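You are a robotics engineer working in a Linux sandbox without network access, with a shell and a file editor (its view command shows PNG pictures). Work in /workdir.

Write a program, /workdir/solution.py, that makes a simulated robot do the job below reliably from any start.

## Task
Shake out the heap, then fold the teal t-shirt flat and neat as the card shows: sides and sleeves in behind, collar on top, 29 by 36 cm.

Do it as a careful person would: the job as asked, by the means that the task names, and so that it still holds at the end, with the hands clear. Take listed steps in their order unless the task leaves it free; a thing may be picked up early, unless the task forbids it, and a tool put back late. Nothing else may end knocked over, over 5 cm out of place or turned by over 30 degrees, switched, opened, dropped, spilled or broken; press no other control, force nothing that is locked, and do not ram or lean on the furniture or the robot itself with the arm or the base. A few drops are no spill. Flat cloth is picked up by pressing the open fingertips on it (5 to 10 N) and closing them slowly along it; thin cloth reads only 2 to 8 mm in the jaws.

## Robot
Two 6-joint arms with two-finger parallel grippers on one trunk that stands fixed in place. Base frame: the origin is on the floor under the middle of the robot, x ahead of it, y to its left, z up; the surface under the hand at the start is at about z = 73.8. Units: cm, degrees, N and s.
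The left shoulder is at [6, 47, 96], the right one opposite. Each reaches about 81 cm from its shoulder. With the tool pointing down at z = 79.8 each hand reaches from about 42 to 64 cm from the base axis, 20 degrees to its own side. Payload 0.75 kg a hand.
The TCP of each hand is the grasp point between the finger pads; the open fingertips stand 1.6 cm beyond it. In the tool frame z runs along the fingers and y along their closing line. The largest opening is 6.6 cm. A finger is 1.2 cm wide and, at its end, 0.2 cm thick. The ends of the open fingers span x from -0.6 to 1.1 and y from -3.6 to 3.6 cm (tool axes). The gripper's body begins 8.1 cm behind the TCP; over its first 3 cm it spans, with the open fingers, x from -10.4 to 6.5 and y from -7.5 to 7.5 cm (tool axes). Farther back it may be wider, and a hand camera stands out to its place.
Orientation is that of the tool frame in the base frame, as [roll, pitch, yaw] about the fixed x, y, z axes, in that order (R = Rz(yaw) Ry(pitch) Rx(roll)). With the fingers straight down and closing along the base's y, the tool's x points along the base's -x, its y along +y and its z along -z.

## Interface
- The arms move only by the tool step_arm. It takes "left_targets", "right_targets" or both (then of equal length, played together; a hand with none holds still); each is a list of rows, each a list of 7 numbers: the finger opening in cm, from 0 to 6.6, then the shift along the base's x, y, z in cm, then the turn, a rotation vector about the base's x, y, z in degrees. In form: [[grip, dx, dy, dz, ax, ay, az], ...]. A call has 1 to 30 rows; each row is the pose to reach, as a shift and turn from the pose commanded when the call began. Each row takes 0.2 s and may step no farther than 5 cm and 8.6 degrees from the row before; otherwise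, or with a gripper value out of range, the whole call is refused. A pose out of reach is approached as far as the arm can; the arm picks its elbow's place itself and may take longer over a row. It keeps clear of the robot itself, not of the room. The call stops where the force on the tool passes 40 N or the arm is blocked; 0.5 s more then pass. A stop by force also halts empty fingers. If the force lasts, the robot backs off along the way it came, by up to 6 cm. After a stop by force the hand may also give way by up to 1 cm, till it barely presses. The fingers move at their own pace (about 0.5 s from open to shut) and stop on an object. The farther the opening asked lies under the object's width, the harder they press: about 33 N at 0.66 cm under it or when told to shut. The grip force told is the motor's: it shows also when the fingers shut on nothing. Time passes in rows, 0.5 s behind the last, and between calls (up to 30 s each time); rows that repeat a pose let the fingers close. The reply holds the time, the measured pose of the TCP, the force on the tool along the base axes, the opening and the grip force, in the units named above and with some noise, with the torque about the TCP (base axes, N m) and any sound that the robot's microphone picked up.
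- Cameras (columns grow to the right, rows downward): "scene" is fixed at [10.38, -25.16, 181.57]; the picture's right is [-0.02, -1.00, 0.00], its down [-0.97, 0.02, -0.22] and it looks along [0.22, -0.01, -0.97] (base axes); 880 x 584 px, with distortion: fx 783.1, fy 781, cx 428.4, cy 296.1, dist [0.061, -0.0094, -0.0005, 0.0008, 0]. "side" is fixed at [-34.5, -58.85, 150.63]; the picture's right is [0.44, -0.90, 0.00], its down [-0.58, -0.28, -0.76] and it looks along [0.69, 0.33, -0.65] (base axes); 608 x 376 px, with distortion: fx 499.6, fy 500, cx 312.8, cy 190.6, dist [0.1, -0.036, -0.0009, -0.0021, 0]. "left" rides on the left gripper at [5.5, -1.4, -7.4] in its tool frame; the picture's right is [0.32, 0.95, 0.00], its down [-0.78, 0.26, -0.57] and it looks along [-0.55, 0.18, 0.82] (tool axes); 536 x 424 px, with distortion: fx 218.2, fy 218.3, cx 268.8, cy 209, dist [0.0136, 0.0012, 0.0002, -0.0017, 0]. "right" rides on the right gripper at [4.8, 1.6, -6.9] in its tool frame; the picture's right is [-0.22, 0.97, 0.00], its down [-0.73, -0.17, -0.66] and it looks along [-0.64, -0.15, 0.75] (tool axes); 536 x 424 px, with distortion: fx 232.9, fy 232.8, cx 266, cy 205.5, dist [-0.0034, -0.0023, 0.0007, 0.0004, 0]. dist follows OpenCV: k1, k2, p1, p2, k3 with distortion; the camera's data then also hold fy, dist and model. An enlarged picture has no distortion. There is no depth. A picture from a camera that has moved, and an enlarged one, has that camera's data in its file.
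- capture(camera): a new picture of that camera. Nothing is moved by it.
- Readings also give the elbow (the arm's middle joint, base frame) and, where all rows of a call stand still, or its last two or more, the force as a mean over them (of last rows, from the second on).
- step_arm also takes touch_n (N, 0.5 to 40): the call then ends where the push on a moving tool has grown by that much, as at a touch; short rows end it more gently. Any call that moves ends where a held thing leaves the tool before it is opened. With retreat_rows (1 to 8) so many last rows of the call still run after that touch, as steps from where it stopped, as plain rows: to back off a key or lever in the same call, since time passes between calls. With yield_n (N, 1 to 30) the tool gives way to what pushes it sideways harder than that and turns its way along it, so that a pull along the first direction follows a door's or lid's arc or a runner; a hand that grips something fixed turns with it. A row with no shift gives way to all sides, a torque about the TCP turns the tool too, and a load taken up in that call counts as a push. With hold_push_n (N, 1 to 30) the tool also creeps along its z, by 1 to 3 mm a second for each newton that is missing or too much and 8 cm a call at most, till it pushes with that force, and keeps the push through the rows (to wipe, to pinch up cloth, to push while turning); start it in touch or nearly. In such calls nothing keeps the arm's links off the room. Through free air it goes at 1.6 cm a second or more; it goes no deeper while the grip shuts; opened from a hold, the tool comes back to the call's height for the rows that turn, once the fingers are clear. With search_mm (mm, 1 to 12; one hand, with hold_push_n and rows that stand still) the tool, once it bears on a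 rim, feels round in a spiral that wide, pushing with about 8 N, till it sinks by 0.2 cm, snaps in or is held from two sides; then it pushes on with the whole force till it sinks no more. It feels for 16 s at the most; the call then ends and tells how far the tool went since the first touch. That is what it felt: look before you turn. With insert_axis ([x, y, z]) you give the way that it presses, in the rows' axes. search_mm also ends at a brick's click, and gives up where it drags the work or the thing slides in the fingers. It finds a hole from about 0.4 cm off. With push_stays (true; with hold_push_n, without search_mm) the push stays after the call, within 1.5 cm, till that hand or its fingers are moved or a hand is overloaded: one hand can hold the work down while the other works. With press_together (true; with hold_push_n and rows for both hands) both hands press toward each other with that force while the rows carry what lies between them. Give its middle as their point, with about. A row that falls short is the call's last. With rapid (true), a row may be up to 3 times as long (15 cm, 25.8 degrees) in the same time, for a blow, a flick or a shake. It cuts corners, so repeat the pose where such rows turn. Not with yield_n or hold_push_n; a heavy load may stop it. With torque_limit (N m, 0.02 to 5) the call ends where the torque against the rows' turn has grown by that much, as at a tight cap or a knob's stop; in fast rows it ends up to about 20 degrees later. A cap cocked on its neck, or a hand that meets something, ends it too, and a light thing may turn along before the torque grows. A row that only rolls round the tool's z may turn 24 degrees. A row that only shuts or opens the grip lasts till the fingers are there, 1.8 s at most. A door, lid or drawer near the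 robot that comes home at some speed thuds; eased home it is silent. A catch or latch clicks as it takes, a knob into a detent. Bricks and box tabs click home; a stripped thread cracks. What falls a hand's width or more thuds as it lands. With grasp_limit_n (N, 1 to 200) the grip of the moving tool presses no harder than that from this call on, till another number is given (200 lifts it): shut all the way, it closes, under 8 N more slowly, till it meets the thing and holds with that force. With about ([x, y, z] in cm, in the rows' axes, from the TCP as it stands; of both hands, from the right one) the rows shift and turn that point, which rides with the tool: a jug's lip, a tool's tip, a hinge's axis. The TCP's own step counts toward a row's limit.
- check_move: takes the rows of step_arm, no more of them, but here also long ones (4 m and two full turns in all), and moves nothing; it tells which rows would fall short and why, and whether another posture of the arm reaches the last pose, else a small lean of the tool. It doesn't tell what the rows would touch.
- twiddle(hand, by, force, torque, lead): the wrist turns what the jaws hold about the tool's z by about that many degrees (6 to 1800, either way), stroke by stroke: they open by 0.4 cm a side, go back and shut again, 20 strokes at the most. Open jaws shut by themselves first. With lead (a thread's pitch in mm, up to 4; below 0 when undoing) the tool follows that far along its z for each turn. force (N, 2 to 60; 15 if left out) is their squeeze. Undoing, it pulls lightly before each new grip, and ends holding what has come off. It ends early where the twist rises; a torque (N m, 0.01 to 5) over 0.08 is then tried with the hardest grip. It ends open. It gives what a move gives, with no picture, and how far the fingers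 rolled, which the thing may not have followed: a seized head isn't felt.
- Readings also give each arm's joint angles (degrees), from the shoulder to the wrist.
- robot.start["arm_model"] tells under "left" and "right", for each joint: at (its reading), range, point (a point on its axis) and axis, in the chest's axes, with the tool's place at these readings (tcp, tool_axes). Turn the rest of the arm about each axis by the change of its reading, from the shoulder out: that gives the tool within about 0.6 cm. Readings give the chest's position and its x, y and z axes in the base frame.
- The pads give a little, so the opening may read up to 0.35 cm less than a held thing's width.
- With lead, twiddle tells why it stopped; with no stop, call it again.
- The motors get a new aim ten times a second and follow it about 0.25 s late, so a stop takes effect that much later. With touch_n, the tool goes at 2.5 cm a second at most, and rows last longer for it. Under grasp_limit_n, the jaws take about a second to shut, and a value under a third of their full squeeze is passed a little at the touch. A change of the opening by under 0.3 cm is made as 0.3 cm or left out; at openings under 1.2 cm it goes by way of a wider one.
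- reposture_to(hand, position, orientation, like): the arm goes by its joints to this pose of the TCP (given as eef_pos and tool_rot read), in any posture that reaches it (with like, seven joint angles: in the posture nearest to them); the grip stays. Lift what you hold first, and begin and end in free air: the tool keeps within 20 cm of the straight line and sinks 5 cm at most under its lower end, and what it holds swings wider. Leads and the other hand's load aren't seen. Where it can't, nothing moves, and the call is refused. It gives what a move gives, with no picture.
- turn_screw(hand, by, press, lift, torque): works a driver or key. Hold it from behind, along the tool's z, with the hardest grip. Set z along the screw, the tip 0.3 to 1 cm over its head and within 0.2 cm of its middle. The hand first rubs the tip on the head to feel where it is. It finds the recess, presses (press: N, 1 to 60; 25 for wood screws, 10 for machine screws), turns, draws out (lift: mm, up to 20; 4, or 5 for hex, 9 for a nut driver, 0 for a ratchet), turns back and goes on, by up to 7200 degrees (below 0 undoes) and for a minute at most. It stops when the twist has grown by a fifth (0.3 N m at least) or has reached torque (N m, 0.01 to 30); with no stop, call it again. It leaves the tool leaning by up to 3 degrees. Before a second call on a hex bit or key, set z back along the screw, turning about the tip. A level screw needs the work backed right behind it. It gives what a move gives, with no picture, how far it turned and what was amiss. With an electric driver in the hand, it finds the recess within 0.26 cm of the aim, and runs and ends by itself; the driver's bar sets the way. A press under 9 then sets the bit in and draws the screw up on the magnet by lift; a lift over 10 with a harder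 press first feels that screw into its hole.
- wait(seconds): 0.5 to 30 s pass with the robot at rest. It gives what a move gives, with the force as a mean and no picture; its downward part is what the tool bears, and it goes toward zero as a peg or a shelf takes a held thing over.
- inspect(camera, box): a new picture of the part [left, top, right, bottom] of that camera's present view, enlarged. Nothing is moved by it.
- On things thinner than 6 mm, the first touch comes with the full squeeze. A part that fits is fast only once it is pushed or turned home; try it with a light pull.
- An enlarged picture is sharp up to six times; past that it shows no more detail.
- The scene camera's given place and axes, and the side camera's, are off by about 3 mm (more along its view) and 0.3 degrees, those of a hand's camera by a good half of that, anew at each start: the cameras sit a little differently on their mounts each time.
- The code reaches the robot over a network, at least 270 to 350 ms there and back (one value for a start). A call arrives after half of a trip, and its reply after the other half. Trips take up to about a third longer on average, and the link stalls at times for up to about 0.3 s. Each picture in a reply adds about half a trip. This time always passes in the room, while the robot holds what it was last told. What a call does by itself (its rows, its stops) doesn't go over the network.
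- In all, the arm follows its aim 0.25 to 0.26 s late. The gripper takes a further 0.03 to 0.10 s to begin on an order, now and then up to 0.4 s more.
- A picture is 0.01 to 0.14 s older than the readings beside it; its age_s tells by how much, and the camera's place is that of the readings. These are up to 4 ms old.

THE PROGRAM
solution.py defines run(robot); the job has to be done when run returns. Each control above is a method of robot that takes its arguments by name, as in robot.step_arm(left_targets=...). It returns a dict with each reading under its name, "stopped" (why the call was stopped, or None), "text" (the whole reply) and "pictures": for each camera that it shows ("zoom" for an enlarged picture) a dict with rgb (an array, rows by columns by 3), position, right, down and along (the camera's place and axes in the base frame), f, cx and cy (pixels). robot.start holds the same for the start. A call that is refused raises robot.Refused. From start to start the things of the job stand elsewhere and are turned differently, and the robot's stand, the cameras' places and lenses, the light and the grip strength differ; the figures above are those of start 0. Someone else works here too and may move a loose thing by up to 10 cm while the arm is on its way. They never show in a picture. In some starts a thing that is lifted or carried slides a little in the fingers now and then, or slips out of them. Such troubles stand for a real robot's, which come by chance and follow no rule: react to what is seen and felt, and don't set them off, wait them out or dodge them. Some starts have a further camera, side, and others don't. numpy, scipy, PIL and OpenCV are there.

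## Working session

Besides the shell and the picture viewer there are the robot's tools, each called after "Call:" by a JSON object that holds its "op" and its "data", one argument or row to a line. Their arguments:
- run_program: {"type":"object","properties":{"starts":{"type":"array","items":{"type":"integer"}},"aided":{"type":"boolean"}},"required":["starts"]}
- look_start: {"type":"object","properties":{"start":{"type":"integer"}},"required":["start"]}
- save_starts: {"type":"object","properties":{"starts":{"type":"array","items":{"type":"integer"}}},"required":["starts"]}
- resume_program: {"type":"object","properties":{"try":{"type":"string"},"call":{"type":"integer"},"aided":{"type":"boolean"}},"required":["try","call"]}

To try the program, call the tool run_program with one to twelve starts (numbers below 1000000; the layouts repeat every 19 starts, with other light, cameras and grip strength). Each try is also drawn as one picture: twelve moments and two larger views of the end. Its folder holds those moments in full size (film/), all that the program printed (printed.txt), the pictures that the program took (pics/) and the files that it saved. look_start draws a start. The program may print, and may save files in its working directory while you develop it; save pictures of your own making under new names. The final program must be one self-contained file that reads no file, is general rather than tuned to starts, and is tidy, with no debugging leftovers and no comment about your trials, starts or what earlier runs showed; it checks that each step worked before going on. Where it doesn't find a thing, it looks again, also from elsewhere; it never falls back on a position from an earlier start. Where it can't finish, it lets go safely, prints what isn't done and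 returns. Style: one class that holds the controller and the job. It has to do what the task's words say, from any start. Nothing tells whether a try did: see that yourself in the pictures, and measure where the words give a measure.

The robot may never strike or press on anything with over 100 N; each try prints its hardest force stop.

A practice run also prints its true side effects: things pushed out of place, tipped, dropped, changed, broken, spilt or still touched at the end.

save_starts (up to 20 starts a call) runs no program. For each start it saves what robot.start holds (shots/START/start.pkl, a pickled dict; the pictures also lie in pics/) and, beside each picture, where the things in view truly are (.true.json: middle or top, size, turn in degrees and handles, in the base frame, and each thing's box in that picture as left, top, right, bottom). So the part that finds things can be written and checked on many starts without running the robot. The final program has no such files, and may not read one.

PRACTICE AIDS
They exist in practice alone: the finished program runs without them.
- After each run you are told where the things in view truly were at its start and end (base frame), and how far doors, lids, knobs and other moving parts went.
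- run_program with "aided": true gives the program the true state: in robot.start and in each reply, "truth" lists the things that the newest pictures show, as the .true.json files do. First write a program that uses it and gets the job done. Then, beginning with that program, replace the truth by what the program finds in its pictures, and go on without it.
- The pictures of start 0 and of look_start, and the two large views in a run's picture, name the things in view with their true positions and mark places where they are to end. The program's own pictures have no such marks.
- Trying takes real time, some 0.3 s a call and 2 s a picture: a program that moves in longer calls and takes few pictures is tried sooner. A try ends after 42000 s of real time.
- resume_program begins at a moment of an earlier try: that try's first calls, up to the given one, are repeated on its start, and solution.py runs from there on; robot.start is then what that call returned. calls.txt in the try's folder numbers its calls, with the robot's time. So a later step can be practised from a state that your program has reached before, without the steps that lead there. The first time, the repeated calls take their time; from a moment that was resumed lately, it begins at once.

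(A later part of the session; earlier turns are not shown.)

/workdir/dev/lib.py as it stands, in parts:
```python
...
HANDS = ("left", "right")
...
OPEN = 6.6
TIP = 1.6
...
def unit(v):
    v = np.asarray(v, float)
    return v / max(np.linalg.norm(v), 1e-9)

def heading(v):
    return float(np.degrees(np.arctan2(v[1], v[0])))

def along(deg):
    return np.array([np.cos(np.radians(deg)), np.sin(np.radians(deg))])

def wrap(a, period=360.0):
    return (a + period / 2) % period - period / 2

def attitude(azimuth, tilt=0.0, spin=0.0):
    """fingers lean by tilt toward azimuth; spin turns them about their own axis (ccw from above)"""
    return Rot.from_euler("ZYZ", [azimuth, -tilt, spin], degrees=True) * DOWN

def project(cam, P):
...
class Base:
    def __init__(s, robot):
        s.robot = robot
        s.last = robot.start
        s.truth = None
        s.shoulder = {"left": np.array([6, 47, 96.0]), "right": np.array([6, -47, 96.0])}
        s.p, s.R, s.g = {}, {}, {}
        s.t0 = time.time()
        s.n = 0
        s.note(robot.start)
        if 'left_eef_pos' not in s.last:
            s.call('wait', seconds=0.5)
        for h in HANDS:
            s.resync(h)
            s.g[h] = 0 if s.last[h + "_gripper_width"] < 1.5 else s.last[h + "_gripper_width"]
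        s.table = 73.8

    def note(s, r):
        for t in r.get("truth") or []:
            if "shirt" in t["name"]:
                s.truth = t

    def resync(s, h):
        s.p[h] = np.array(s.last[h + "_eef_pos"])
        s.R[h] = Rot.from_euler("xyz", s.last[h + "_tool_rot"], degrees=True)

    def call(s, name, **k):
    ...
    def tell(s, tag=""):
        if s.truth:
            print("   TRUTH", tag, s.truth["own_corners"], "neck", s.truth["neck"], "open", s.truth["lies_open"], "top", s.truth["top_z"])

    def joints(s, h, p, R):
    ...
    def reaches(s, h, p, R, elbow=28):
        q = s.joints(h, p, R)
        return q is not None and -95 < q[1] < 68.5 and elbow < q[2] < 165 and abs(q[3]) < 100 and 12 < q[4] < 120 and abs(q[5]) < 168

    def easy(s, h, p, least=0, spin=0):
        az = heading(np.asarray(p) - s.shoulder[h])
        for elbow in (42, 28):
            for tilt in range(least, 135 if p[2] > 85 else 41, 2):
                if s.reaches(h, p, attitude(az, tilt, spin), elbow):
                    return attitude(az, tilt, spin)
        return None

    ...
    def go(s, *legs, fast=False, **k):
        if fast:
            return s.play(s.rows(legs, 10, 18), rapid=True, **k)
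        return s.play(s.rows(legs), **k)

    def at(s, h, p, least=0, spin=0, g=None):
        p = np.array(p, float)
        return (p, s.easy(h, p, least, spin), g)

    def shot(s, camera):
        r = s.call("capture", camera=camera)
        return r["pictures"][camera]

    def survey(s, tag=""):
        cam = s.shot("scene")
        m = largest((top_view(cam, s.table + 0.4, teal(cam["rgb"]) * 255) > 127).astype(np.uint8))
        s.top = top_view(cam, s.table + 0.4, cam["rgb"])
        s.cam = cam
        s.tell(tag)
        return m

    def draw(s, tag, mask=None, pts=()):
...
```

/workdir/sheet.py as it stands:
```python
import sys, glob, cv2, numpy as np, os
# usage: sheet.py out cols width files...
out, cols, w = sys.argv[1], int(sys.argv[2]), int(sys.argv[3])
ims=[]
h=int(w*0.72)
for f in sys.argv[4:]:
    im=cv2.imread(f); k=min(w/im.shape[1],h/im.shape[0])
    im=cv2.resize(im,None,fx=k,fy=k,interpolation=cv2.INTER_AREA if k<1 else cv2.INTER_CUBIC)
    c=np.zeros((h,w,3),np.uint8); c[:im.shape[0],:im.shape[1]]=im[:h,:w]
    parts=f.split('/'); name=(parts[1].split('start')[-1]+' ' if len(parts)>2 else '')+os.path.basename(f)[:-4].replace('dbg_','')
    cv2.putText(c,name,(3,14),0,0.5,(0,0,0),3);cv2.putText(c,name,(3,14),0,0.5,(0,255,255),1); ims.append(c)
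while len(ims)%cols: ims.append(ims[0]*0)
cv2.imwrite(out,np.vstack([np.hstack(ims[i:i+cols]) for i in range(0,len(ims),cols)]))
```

View /workdir/view/card.png

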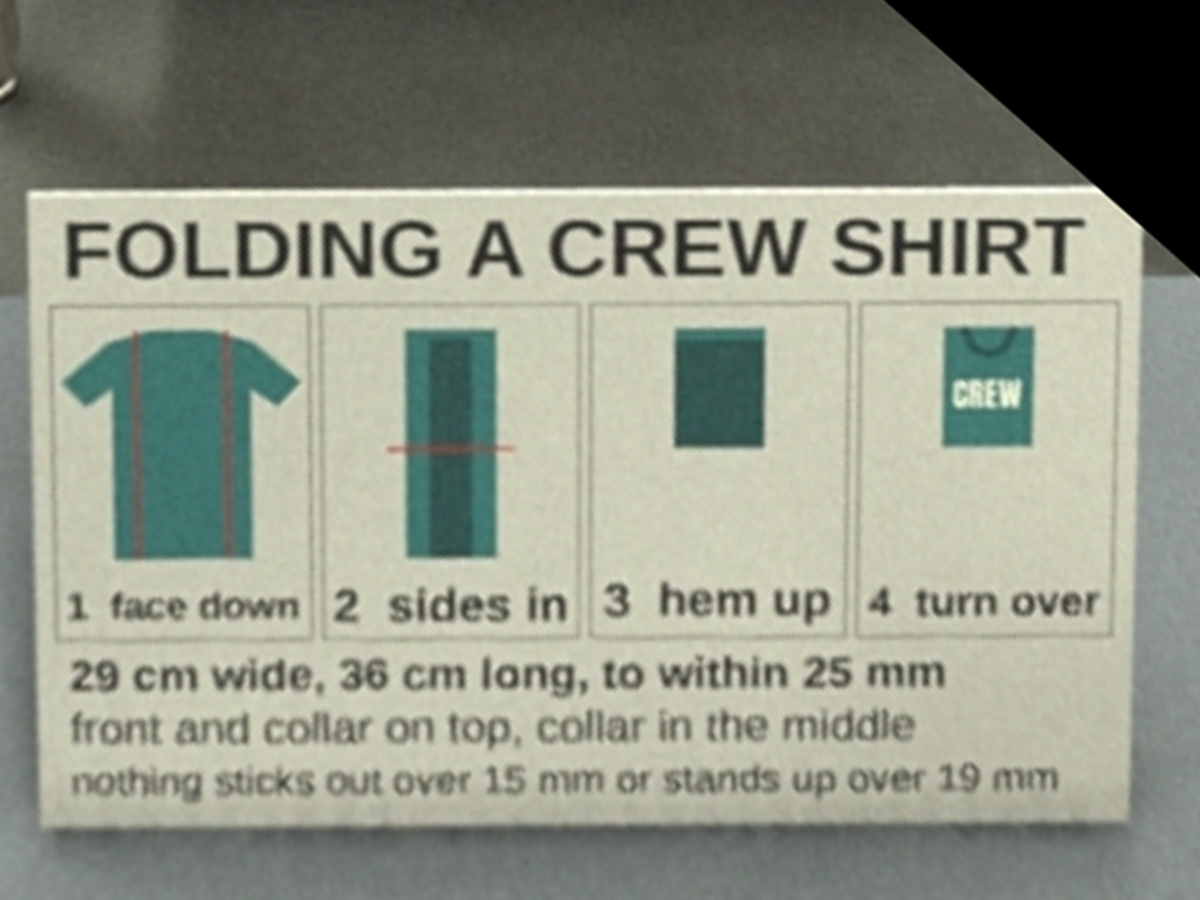

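View /workdir/view/a.png

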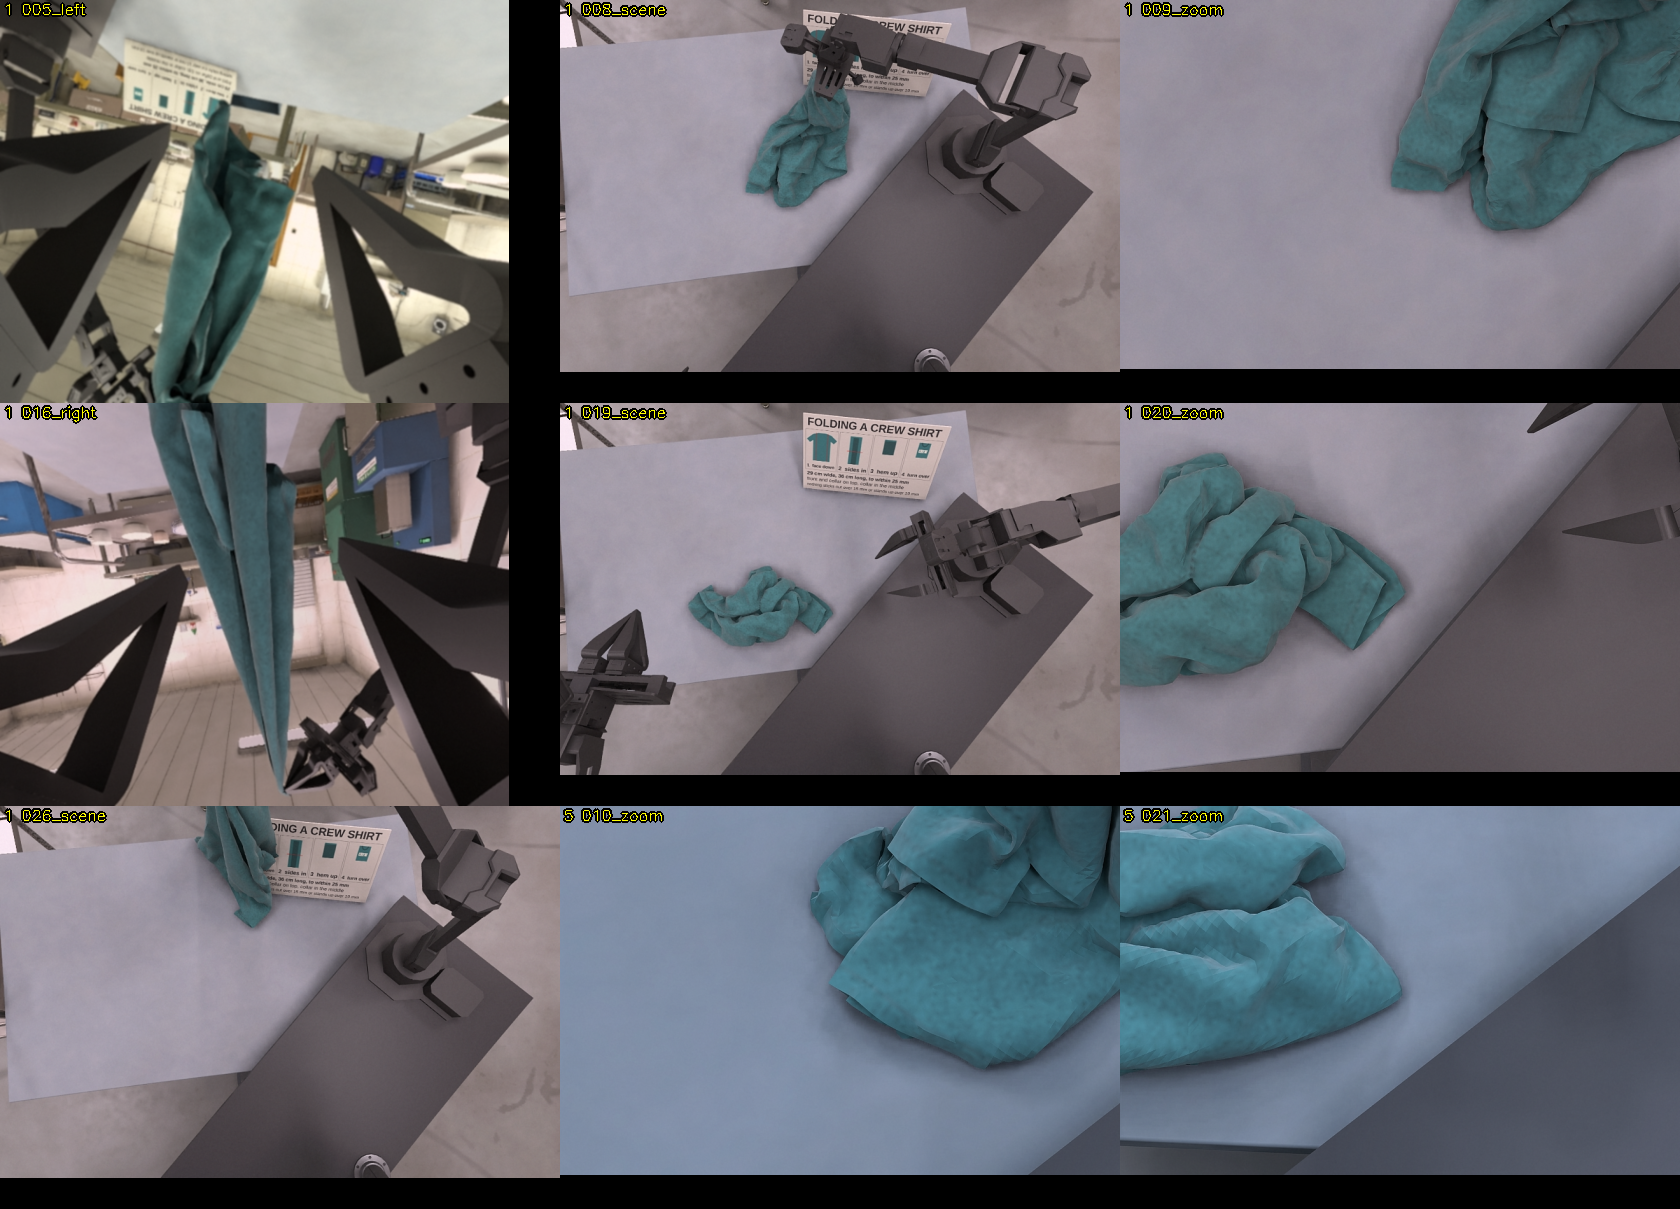

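```bash
cd /workdir; python3 - <<'E'
t=open('dev/lib.py').read()
t=t.replace('''else s.last[h + "_gripper_width"]''','''else min(OPEN, s.last[h + "_gripper_width"])''')
t+='''
    def zoom(s, xy, r=25):
        u = project(s.cam, np.array([[*xy[:2], s.table]]))[0]
        k = r * s.cam["f"] / np.linalg.norm(s.cam["position"] - [*xy[:2], s.table])
        u = np.clip(u, [1.5 * k, k], [880 - 1.5 * k, 584 - k])
        return s.call("inspect", camera="scene", box=[int(u[0] - 1.5 * k), int(u[1] - k), int(u[0] + 1.5 * k), int(u[1] + k)])

    def parked(s, h, g=OPEN):
        if h == "left":
            return (np.array([32.0, 48, 116]), attitude(2, 20), g)
        return (np.array([32.0, -58, 116]), attitude(-23, 20), g)
'''
open('dev/lib.py','w').write(t)
E
cat > dev/e3.py <<'E'

def run(robot):
    s = Base(robot)
    T = s.table
    def both(x, z, yl=27, yr=-43, dx=3, least=25, **k):
        return dict(left=s.at("left", [x, yl, z], least), right=s.at("right", [x + dx, yr, z], least), **k)
    s.go(both(36, 126, 31, -41, -6), {"rows": 4}, fast=True)
    s.survey("hang"); s.shot("side"); s.shot("left"); s.shot("right")
    s.go(both(38, 116, 31, -41, -6), both(58, 101, 30, -42, 0), both(67, 84, 29, -42), both(69, 78, 29, -42))
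    s.go({"left": (None, None, 4), "right": (None, None, 4), "rows": 2}, both(66, 90, 32, -45), both(50, 112, 38, -50), {h: s.parked(h) for h in HANDS})
    m = s.survey("laid"); s.draw("laid", m); s.shot("side")
    s.zoom([55, -8], 20)
E
cat dev/lib.py dev/e3.py > solution.py
```

```text
(no output)
```

Call:
{"op": "resume_program", "data": {
  "try": "003_start0",
  "call": 21,
  "aided": true
}}

```text
start 0: the program ran to its end; ended at 63 s after 10 calls; force stops 1, the hardest at 40 N; side effects: none; picture: runs/004_start0/film.png
truly, at the start (base frame, cm): teal t-shirt middle [35.5, -13.3, 78.2], its own corners (two of the hem, then the upper outer ends) [[42.1, -20.0, 74.2], [33.3, -13.7, 74.0], [50.2, -11.4, 75.0], [35.3, -22.4, 74.0]], the middle of its top edge [30.8, -2.9, 74.3], 12% lying open; folding card middle [37.9, -62.9, 83.7], turned -141.0 degrees
truly, at the end (base frame, cm): teal t-shirt middle [64.2, -9.5, 74.8], its own corners (two of the hem, then the upper outer ends) [[40.8, -38.0, 74.0], [37.6, 7.4, 74.4], [66.9, 24.0, 73.9], [71.9, -38.7, 74.8]], the middle of its top edge [60.6, -5.1, 75.0], 57% lying open; folding card middle [37.9, -62.9, 83.7], turned -141.0 degrees
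#1 step_arm real 31/31 t=50.3 | l [34.99, 31.72, 127.08] err [-1.   0.7  1.1] F [1.6, -12.3, 2.7] w 0.30 gf 29.6 | r [29.92, -41.64, 126.37] err [-0.1 -0.6  0.4] F [1.1, 12.6, 1.5] w 0.25 gf 33.0 stops so far: 1, the hardest at 40 N
#2 capture real 5/36
   TRUTH hang [[34.4, -35.2, 86.9], [39.1, 6.3, 83.5], [35.4, 30.3, 124.5], [28.2, -40.1, 117.5]] neck [32.0, -6.2, 111.4] open 0.15 top 128.7
#3 capture real 9/45
#4 capture real 8/52
#5 capture real 7/60
#6 step_arm real 52/112 t=56.8 | l [67.05, 28.79, 78.8] err [-2.  -0.2  0.8] F [-3.0, -4.5, 1.0] w 0.25 gf 28.4 | r [71.57, -40.91, 78.03] err [-0.4  1.1  0. ] F [-4.5, 3.7, 0.7] w 0.25 gf 33.2 stops so far: 1, the hardest at 40 N
#7 step_arm real 21/133 t=61.5 | l [31.74, 50.74, 117.28] err [-0.3  2.7  1.3] F [1.2, 0.2, 1.0] w 6.55 gf 0.0 | r [32.52, -60.9, 116.78] err [ 0.5 -2.9  0.8] F [1.2, -0.4, 2.1] w 6.55 gf 0.1 stops so far: 1, the hardest at 40 N
#8 capture real 1/134
   TRUTH laid [[40.8, -38.0, 74.0], [37.6, 7.4, 74.4], [66.9, 24.0, 73.9], [71.9, -38.7, 74.8]] neck [60.6, -5.1, 75.0] open 0.57 top 78.8
#9 capture real 1/135
#10 inspect real 1/136 2.19 times; it has an f, cx and cy of its own
```

```bash
cd /workdir; d=$(ls -d runs/* | tail -1); echo $d; python3 sheet.py view/a.png 3 620 $(ls $d/pics/*.png | tail -7) $d/dbg*
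```

```text
runs/004_start0
```

View /workdir/view/a.png

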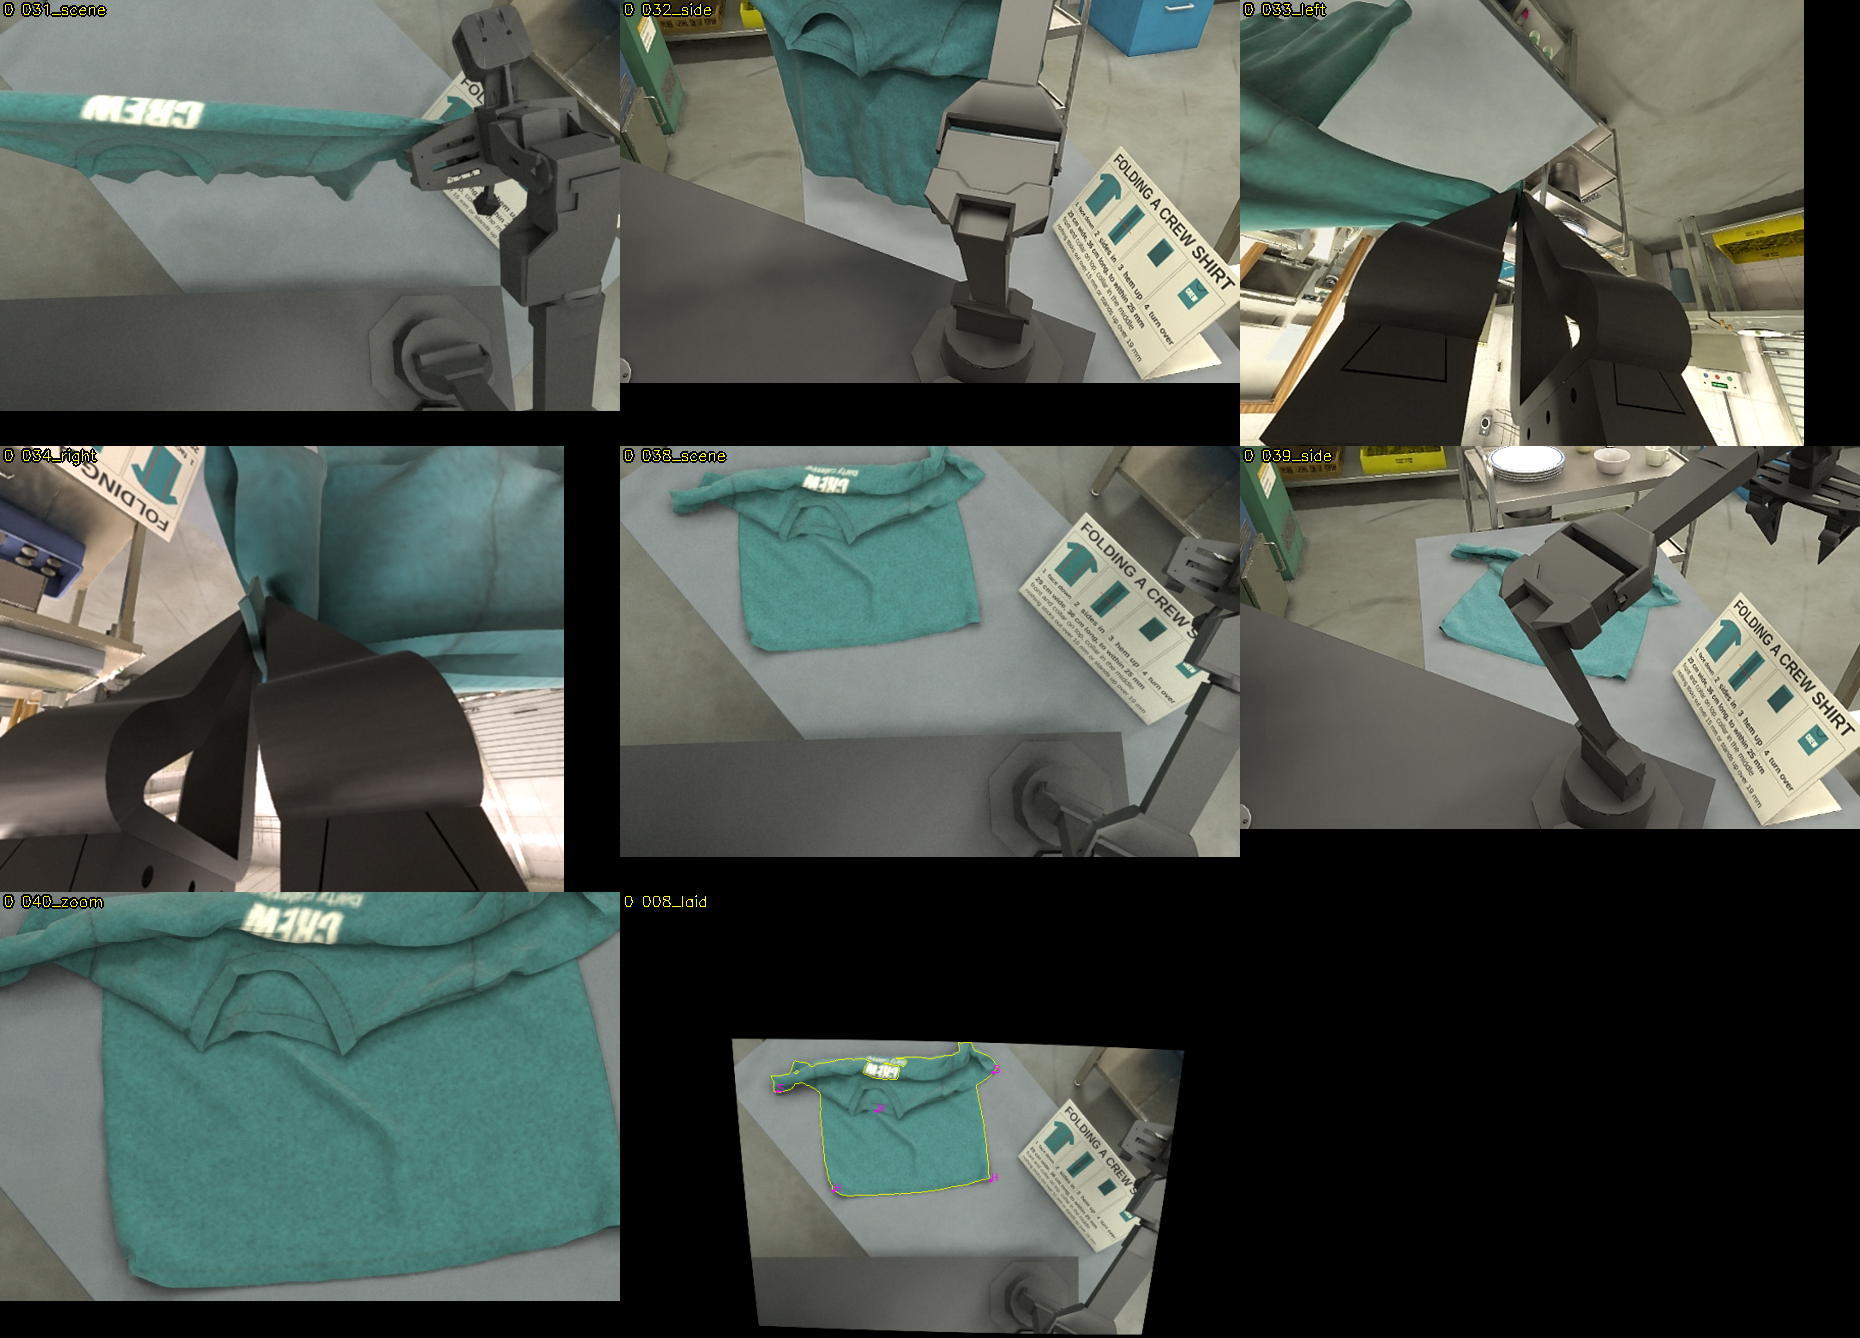

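```bash
cd /workdir; cat >> dev/lib.py <<'E'

    def facing_for(s, h, xy, close):
        az = heading(np.asarray(xy)[:2] - s.shoulder[h][:2])
        return az + wrap(close - 90 - az, 180)

    def air(s, h, p, facing, least=0, g=None):
        p = np.array(p, float)
        R = s.easy(h, p, least, facing - heading(p - s.shoulder[h]))
        if R is None:
            print("UNREACHABLE", h, p)
        return (p, R, g)

    def level(s, h, xy, facing, height=0.0, g=None, least=0):
        """fingertips at xy, height over the table, closing line level"""
        tip = np.array([xy[0], xy[1], s.table + height])
        az = heading(tip - s.shoulder[h])
        for k in np.linspace(0, 1, 11):
            for elbow in (40, 26):
                for tilt in range(least, 41, 2):
                    R = attitude(facing + k * (az - facing), tilt)
                    p = tip - TIP * R.apply([0, 0, 1.0])
                    if s.reaches(h, p - [0, 0, 1.0], R, elbow):
                        return (p, R, g)
        print("UNREACHABLE level", h, xy)
        return (p, R, g)

    def pinch(s, spots, opening=4.0, push=6):
        """spots: hand -> (xy, facing)"""
        goal = {h: s.level(h, xy, f) for h, (xy, f) in spots.items()}
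        s.go({h: (p + [0, 0, 12], R, opening) for h, (p, R, _) in goal.items()}, {**{h: (p + [0, 0, 2.5], R) for h, (p, R, _) in goal.items()}, "step": 4}, fast=True)
        for h in goal:
            s.resync(h)
        s.go({**{h: (p + [0, 0, 0.8], R) for h, (p, R, _) in goal.items()}, "rows": 2}, {"rows": 4}, {**{h: (None, None, 1.0) for h in goal}, "rows": 4}, {h: (None, None, 0) for h in goal}, hold_push_n=push)
        for h in goal:
            s.resync(h)
            s.p[h] = s.p[h] - [0, 0, 0.6]
E
cat > dev/e4.py <<'E'

def run(robot):
    s = Base(robot)
    T = s.table
    s.survey()
    HR, HL = [np.array(c[:2]) for c in s.truth["own_corners"][:2]]
    n = unit(HL - HR); d = np.array([n[1], -n[0]])
    F = {"left": heading(-n), "right": heading(n)}
    s.pinch({"left": (HL - 2 * n + 1.5 * d, F["left"]), "right": (HR + 2 * n + 2 * d, F["right"])})
    th = 22; d = along(th); n = along(th + 90); c = np.array([36, -14.])
    F = {"left": th - 90, "right": th + 90}
    def both(a, z, w=42, least=0, **k):
        return dict(left=s.air("left", [*(c + a * d + n * w / 2), T + z], F["left"], least), right=s.air("right", [*(c + a * d - n * w / 2), T + z], F["right"], least), **k)
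    s.go(both(8, 12, 41, step=4), both(15, 40, least=20), both(10, 71, least=70), {"rows": 2}, fast=True)
    s.survey("hang"); s.shot("side")
    s.go(both(-12, 72, least=60, step=6), both(24, 66, least=80, step=13), both(27, 56, least=70, step=14), both(22, 30, least=40, step=14), both(10, 12, least=10, step=11), both(0, 4, step=6), fast=True)
    s.tell("flung")
    s.go({"left": (None, None, 4), "right": (None, None, 4)}, both(-3, 5, 46), both(-3, 14, 46), both(0, 36, 60), {h: s.parked(h) for h in HANDS}, fast=True)
    m = s.survey("laid"); s.draw("laid", m); s.shot("side")
    HR, HL = [np.array(c[:2]) for c in s.truth["own_corners"][:2]]
    n = unit(HL - HR); d = np.array([n[1], -n[0]]); c = (HL + HR) / 2
    print("hem", np.linalg.norm(HL - HR), heading(d))
    F = {h: heading(d) for h in HANDS}
    A = {"left": HL - 1.7 * n + 12 * d, "right": HR + 1.7 * n + 3 * d}
    B = {"left": c + 7 * n + 12 * d, "right": c - 7 * n + 4 * d}
    s.pinch({h: (A[h], F[h]) for h in HANDS}, 3.0)
    legs = []
    for k, z in ((0.05, 3), (0.25, 6.5), (0.5, 7.5), (0.75, 6.5), (0.95, 3.5), (1.0, 1.5)):
        legs.append({**{h: s.level(h, A[h] + k * (B[h] - A[h]), F[h], z) for h in HANDS}, "step": 3})
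    s.go(*legs)
    s.shot("left"); s.shot("right")
    s.go({h: (None, None, 3) for h in HANDS}, {h: s.level(h, A[h] + 1.05 * (B[h] - A[h]), F[h], 10) for h in HANDS}, {h: s.level(h, A[h], F[h], 30) for h in HANDS}, {h: s.parked(h) for h in HANDS}, fast=True)
    m = s.survey("flaps"); s.draw("flaps", m); s.shot("side")
E
cat dev/lib.py dev/e4.py > solution.py; tail -3 runs/004_start0/calls.txt
```

```text
29 61.8 s capture
30 62.5 s capture
31 63.0 s inspect
```

```bash
cd /workdir; cat > dev/mock.py <<'E'
"""dry run: python3 dev/mock.py RUN  (state = end of that run; pictures repeat)"""
import sys, json, glob, re, pickle, os, runpy, numpy as np, cv2
sys.path.insert(0,'/workdir/dev')
import lib
from scipy.spatial.transform import Rotation as Rot
def load(f):
    cam=json.load(open(f[:-4]+'.json')); cam={k:(np.array(v,float) if isinstance(v,list) else v) for k,v in cam.items()}
    cam['rgb']=cv2.imread(f)[...,::-1].copy(); return cam
class Mock:
    class Refused(Exception): pass
    def __init__(s,run,upto=None):
        s.run='/workdir/runs/'+run
        s.st=pickle.load(open('/workdir/shots/%d/start.pkl'%(int(run.split('start')[1])%19),'rb'))
        txt=open(s.run+'/printed.txt').read()
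        if upto: txt=txt.split('#%d '%(int(upto)+1))[0]
        for h in('left','right'):
            m=re.findall(r'\| %s (\[.*?\]).*? w ([\d.]+)'%h[0],txt)
            if m: s.st[h+'_eef_pos']=eval(m[-1][0]); s.st[h+'_gripper_width']=float(m[-1][1])
        m=re.findall(r'TRUTH \S* (\[\[.*?\]\]) neck (\[.*?\])',txt)
        if m: s.st['truth']=[dict(name='shirt',own_corners=eval(m[-1][0]),neck=eval(m[-1][1]),lies_open=0,top_z=0,centre=[36,-8,78],corners=eval(m[-1][0]))]
        s.start=s.st; s.b=lib.Base(s)
        for h in('left','right'):
            R=s.b.easy(h,np.array(s.st[h+'_eef_pos']))
            if R is not None: s.st[h+'_tool_rot']=list(R.as_euler('xyz',degrees=True))
    def step_arm(s,rapid=False,**k):
        s.st=dict(s.st); f=3 if rapid else 1
        for h in('left','right'):
            rows=k.get(h+'_targets')
            if not rows: continue
            assert len(rows)<=30
            p0=np.array(s.st[h+'_eef_pos']); R0=Rot.from_euler('xyz',s.st[h+'_tool_rot'],degrees=True); pp,Rp=p0,R0
            for i,r in enumerate(rows):
                assert 0<=r[0]<=6.6
                p=p0+r[1:4]; R=Rot.from_rotvec(r[4:],degrees=True)*R0
                assert np.linalg.norm(p-pp)<=5*f and np.degrees((R*Rp.inv()).magnitude())<=8.6*f,(h,i,r)
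                q=s.b.joints(h,p,R)
                if q is None or q[1]>70 or q[1]<-104 or not 6<q[4]<126 or abs(q[5])>175: print('   MOCK short',h,i,p.round(1),None if q is None else q.round())
                pp,Rp=p,R
            s.st[h+'_eef_pos']=[round(float(v),2) for v in p]; s.st[h+'_tool_rot']=list(R.as_euler('xyz',degrees=True)); s.st[h+'_gripper_width']=max(r[0],.3); n=len(rows)
        s.st['clock']+=.2*n+.85
        return s.st
    def wait(s,seconds): return s.st
    def capture(s,camera):
        return dict(text='',stopped=None,pictures={camera:load(sorted(glob.glob(s.run+'/pics/*_%s.png'%camera))[-1])})
    def inspect(s,camera,box):
        return dict(text='',stopped=None,pictures={'zoom':s.capture(camera)['pictures'][camera]})
if __name__=='__main__':
    os.makedirs('/tmp/mock',exist_ok=True); os.chdir('/tmp/mock')
    runpy.run_path('/workdir/solution.py')['run'](Mock(*sys.argv[1:]))
E
python3 dev/mock.py 004_start0 | cut -c1-150
```

```text
#1 capture real 0/0 
   TRUTH  [[40.8, -38.0, 74.0], [37.6, 7.4, 74.4], [66.9, 24.0, 73.9], [71.9, -38.7, 74.8]] neck [60.6, -5.1, 75.0] open 0 top 0
#2 step_arm real 0/0 t=2.9 | l [39.24, 5.51, 77.9] err [ 0. -0.  0.] F [0.5, -0.7, -0.6] w 4.00 gf 0.0 | r [42.65, -35.86, 77.9] err [-0.  0.  0.] F [
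#3 step_arm real 0/0 t=5.9 | l [39.24, 5.51, 76.2] err [ 0. -0.  0.] F [0.5, -0.7, -0.6] w 0.30 gf 0.0 | r [42.65, -35.86, 76.2] err [-0.  0.  0.] F [
#4 step_arm real 0/0 t=9.4 | l [37.41, 9.22, 145.4] err [0.  0.  0.6] F [0.5, -0.7, -0.6] w 0.30 gf 0.0 | r [53.14, -29.72, 145.4] err [0.  0.  0.6] F
#5 capture real 0/0 
   TRUTH hang [[40.8, -38.0, 74.0], [37.6, 7.4, 74.4], [66.9, 24.0, 73.9], [71.9, -38.7, 74.8]] neck [60.6, -5.1, 75.0] open 0 top 0
#6 capture real 0/0 
#7 step_arm real 0/0 t=13.4 | l [28.14, 5.47, 78.4] err [ 0.  -0.   0.6] F [0.5, -0.7, -0.6] w 0.30 gf 0.0 | r [43.87, -33.47, 78.4] err [0.  0.  0.6]
   TRUTH flung [[40.8, -38.0, 74.0], [37.6, 7.4, 74.4], [66.9, 24.0, 73.9], [71.9, -38.7, 74.8]] neck [60.6, -5.1, 75.0] open 0 top 0
#8 step_arm real 0/0 t=17.1 | l [32.01, 48.0, 116.6] err [0.  0.  0.6] F [0.5, -0.7, -0.6] w 6.60 gf 0.0 | r [32.0, -58.0, 116.6] err [0.  0.  0.6] F 
#9 capture real 0/0 
   TRUTH laid [[40.8, -38.0, 74.0], [37.6, 7.4, 74.4], [66.9, 24.0, 73.9], [71.9, -38.7, 74.8]] neck [60.6, -5.1, 75.0] open 0 top 0
#10 capture real 0/0 
hem 45.51263560814732 4.031801098073719
#11 step_arm real 0/0 t=19.7 | l [49.59, 6.54, 78.5] err [ 0.  -0.   0.6] F [0.5, -0.7, -0.6] w 3.00 gf 0.0 | r [43.67, -36.09, 78.5] err [-0.   0.   
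#12 step_arm real 0/0 t=22.8 | l [49.58, 6.54, 76.2] err [ 0. -0.  0.] F [0.5, -0.7, -0.6] w 0.30 gf 0.0 | r [43.67, -36.09, 76.2] err [-0.  0.  0.] F
#13 step_arm real 0/0 t=26.2 | l [49.81, -7.0, 77.16] err [-0.  -0.   0.6] F [0.5, -0.7, -0.6] w 0.30 gf 0.0 | r [43.68, -22.0, 77.5] err [-0.   0.   
#14 capture real 0/0 
#15 capture real 0/0 
#16 step_arm real 0/0 t=29.1 | l [32.0, 48.0, 116.6] err [0.  0.  0.6] F [0.5, -0.7, -0.6] w 6.60 gf 0.0 | r [32.0, -58.0, 116.6] err [0.  0.  0.6] F 
#17 capture real 0/0 
   TRUTH flaps [[40.8, -38.0, 74.0], [37.6, 7.4, 74.4], [66.9, 24.0, 73.9], [71.9, -38.7, 74.8]] neck [60.6, -5.1, 75.0] open 0 top 0
#18 capture real 0/0 
```

```bash
cd /workdir; python3 - <<'E'
t=open('dev/e4.py').read()
i=t.index('    legs = []')
t=t[:i]+'''    for h in HANDS:
        legs = []
        for k, z in ((0.05, 3), (0.25, 6.5), (0.5, 7.5), (0.75, 6.5), (0.95, 3.5), (1.0, 1.5)):
            legs.append({h: s.level(h, A[h] + k * (B[h] - A[h]), F[h], z), "step": 3})
        s.go(*legs)
        s.shot(h)
        s.go({h: (None, None, 3)}, {h: s.level(h, A[h] + 1.05 * (B[h] - A[h]), F[h], 10), "step": 4}, {h: s.level(h, A[h], F[h], 30)}, {h: s.parked(h)}, fast=True)
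    m = s.survey("flaps"); s.draw("flaps", m); s.shot("side")
'''
open('dev/e4.py','w').write(t)
E
cat dev/lib.py dev/e4.py > solution.py; python3 dev/mock.py 004_start0 | grep -v '^#' | cut -c1-100
```

```text
   TRUTH  [[40.8, -38.0, 74.0], [37.6, 7.4, 74.4], [66.9, 24.0, 73.9], [71.9, -38.7, 74.8]] neck [60
   TRUTH hang [[40.8, -38.0, 74.0], [37.6, 7.4, 74.4], [66.9, 24.0, 73.9], [71.9, -38.7, 74.8]] neck
   TRUTH flung [[40.8, -38.0, 74.0], [37.6, 7.4, 74.4], [66.9, 24.0, 73.9], [71.9, -38.7, 74.8]] nec
   TRUTH laid [[40.8, -38.0, 74.0], [37.6, 7.4, 74.4], [66.9, 24.0, 73.9], [71.9, -38.7, 74.8]] neck
hem 45.51263560814732 4.031801098073719
   TRUTH flaps [[40.8, -38.0, 74.0], [37.6, 7.4, 74.4], [66.9, 24.0, 73.9], [71.9, -38.7, 74.8]] nec
```

Call:
{"op": "resume_program", "data": {
  "try": "004_start0",
  "call": 28,
  "aided": true
}}

```text
start 0: the program ran to its end; ended at 110 s after 20 calls; force stops 0; side effects: none; picture: runs/005_start0/film.png
truly, at the start (base frame, cm): teal t-shirt middle [35.5, -13.3, 78.2], its own corners (two of the hem, then the upper outer ends) [[42.1, -20.0, 74.2], [33.3, -13.7, 74.0], [50.2, -11.4, 75.0], [35.3, -22.4, 74.0]], the middle of its top edge [30.8, -2.9, 74.3], 12% lying open; folding card middle [37.9, -62.9, 83.7], turned -141.0 degrees
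truly, at the end (base frame, cm): teal t-shirt middle [60.3, -5.7, 75.0], its own corners (two of the hem, then the upper outer ends) [[39.7, -23.1, 77.0], [33.1, 4.9, 74.0], [63.4, 17.6, 74.0], [81.6, -21.5, 73.9]], the middle of its top edge [74.1, -1.6, 74.0], 56% lying open; folding card middle [37.9, -62.9, 83.7], turned -141.0 degrees
99, 8.41, 144.55] err [ 0.6 -0.8 -0.2] F [-2.4, 1.8, -4.3] w 0.28 gf 21.5 | r [54.11, -29.55, 143.37] err [ 1.   0.2 -1.4] F [0.4, 0.5, -0.3] w 0.35 gf 27.4 stops so far: 1, the hardest at 40 N
#5 capture real 3/78
   TRUTH hang [[56.2, -31.5, 143.6], [39.7, 7.1, 143.0], [37.4, 11.2, 89.4], [52.3, -30.7, 91.0]] neck [48.3, -10.4, 79.8] open 0.12 top 144.9
#6 capture real 5/83
#7 step_arm real 35/118 t=78.4 | l [27.92, 5.89, 78.14] err [-0.2  0.4  0.3] F [-1.0, 2.2, 0.7] w 0.28 gf 20.7 | r [43.53, -33.64, 77.61] err [-0.3 -0.2 -0.2] F [0.4, 0.5, -0.5] w 0.30 gf 25.0 stops so far: 1, the hardest at 40 N
   TRUTH flung [[44.3, -35.8, 75.7], [27.5, 6.7, 75.6], [63.4, 17.6, 74.0], [81.6, -21.5, 73.9]] neck [74.1, -1.6, 74.0] open 0.65 top 79.4
#8 step_arm real 12/131 t=82.3 | l [32.13, 47.93, 115.48] err [ 0.1 -0.1 -0.5] F [0.3, 0.4, -0.9] w 6.58 gf 0.2 | r [32.56, -58.21, 116.23] err [ 0.6 -0.2  0.2] F [1.3, -0.2, 0.7] w 6.60 gf 0.1 stops so far: 1, the hardest at 40 N
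#9 capture real 1/132
   TRUTH laid [[43.3, -36.4, 74.1], [27.2, 5.8, 73.8], [63.4, 17.6, 74.0], [81.6, -21.5, 73.9]] neck [74.1, -1.6, 74.0] open 0.65 top 79.4
#10 capture real 1/132
hem 45.16691266845676 20.882682559222935
#11 step_arm real 1/134 t=85.9 | l [39.13, 8.24, 78.51] err [ 0.1 -0.2  0.6] F [1.1, -0.7, 1.1] w 3.02 gf 0.0 | r [45.23, -34.01, 78.21] err [-0.3 -0.3  0.3] F [-0.2, -0.5, 1.0] w 3.05 gf 0.0 stops so far: 1, the hardest at 40 N
#12 step_arm real 72/205 t=94.0 | l [39.09, 8.26, 75.73] err [ 0.1 -0.2 -0.5] F [1.3, -2.2, 7.2] w 0.30 gf 33.0 | r [45.4, -33.35, 75.75] err [-0.1  0.4 -0.4] F [0.4, 2.0, 7.6] w 0.40 gf 11.4 stops so far: 1, the hardest at 40 N
#13 step_arm real 33/239 t=97.8 | l [42.96, -3.9, 76.98] err [-0.3  0.6  0.2] F [-3.1, 4.6, 1.8] w 0.30 gf 33.1 stops so far: 1, the hardest at 40 N
#14 capture real 3/242
#15 step_arm real 34/277 t=102.1 | l [32.16, 47.94, 116.19] err [ 0.2 -0.1  0.2] F [2.0, -0.9, 1.8] w 6.60 gf 0.0 stops so far: 1, the hardest at 40 N
#16 step_arm real 24/300 t=105.2 | r [41.14, -21.09, 77.45] err [-0.3 -0.7  0.6] F [-2.1, -1.1, 0.6] w 0.38 gf 10.8 stops so far: 1, the hardest at 40 N
#17 capture real 4/304
#18 step_arm real 17/321 t=108.9 | r [32.64, -58.78, 116.05] err [ 0.6 -0.8  0. ] F [0.1, 0.0, -0.6] w 6.58 gf 0.0 stops so far: 1, the hardest at 40 N
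#19 capture real 1/322
   TRUTH flaps [[39.7, -23.1, 77.0], [33.1, 4.9, 74.0], [63.4, 17.6, 74.0], [81.6, -21.5, 73.9]] neck [74.1, -1.6, 74.0] open 0.56 top 79.5
#20 capture real 1/323
```

```bash
cd /workdir; d=$(ls -d runs/* | tail -1); echo $d; python3 sheet.py view/a.png 3 620 $(ls $d/pics/*.png | tail -8)
```

```text
runs/005_start0
```

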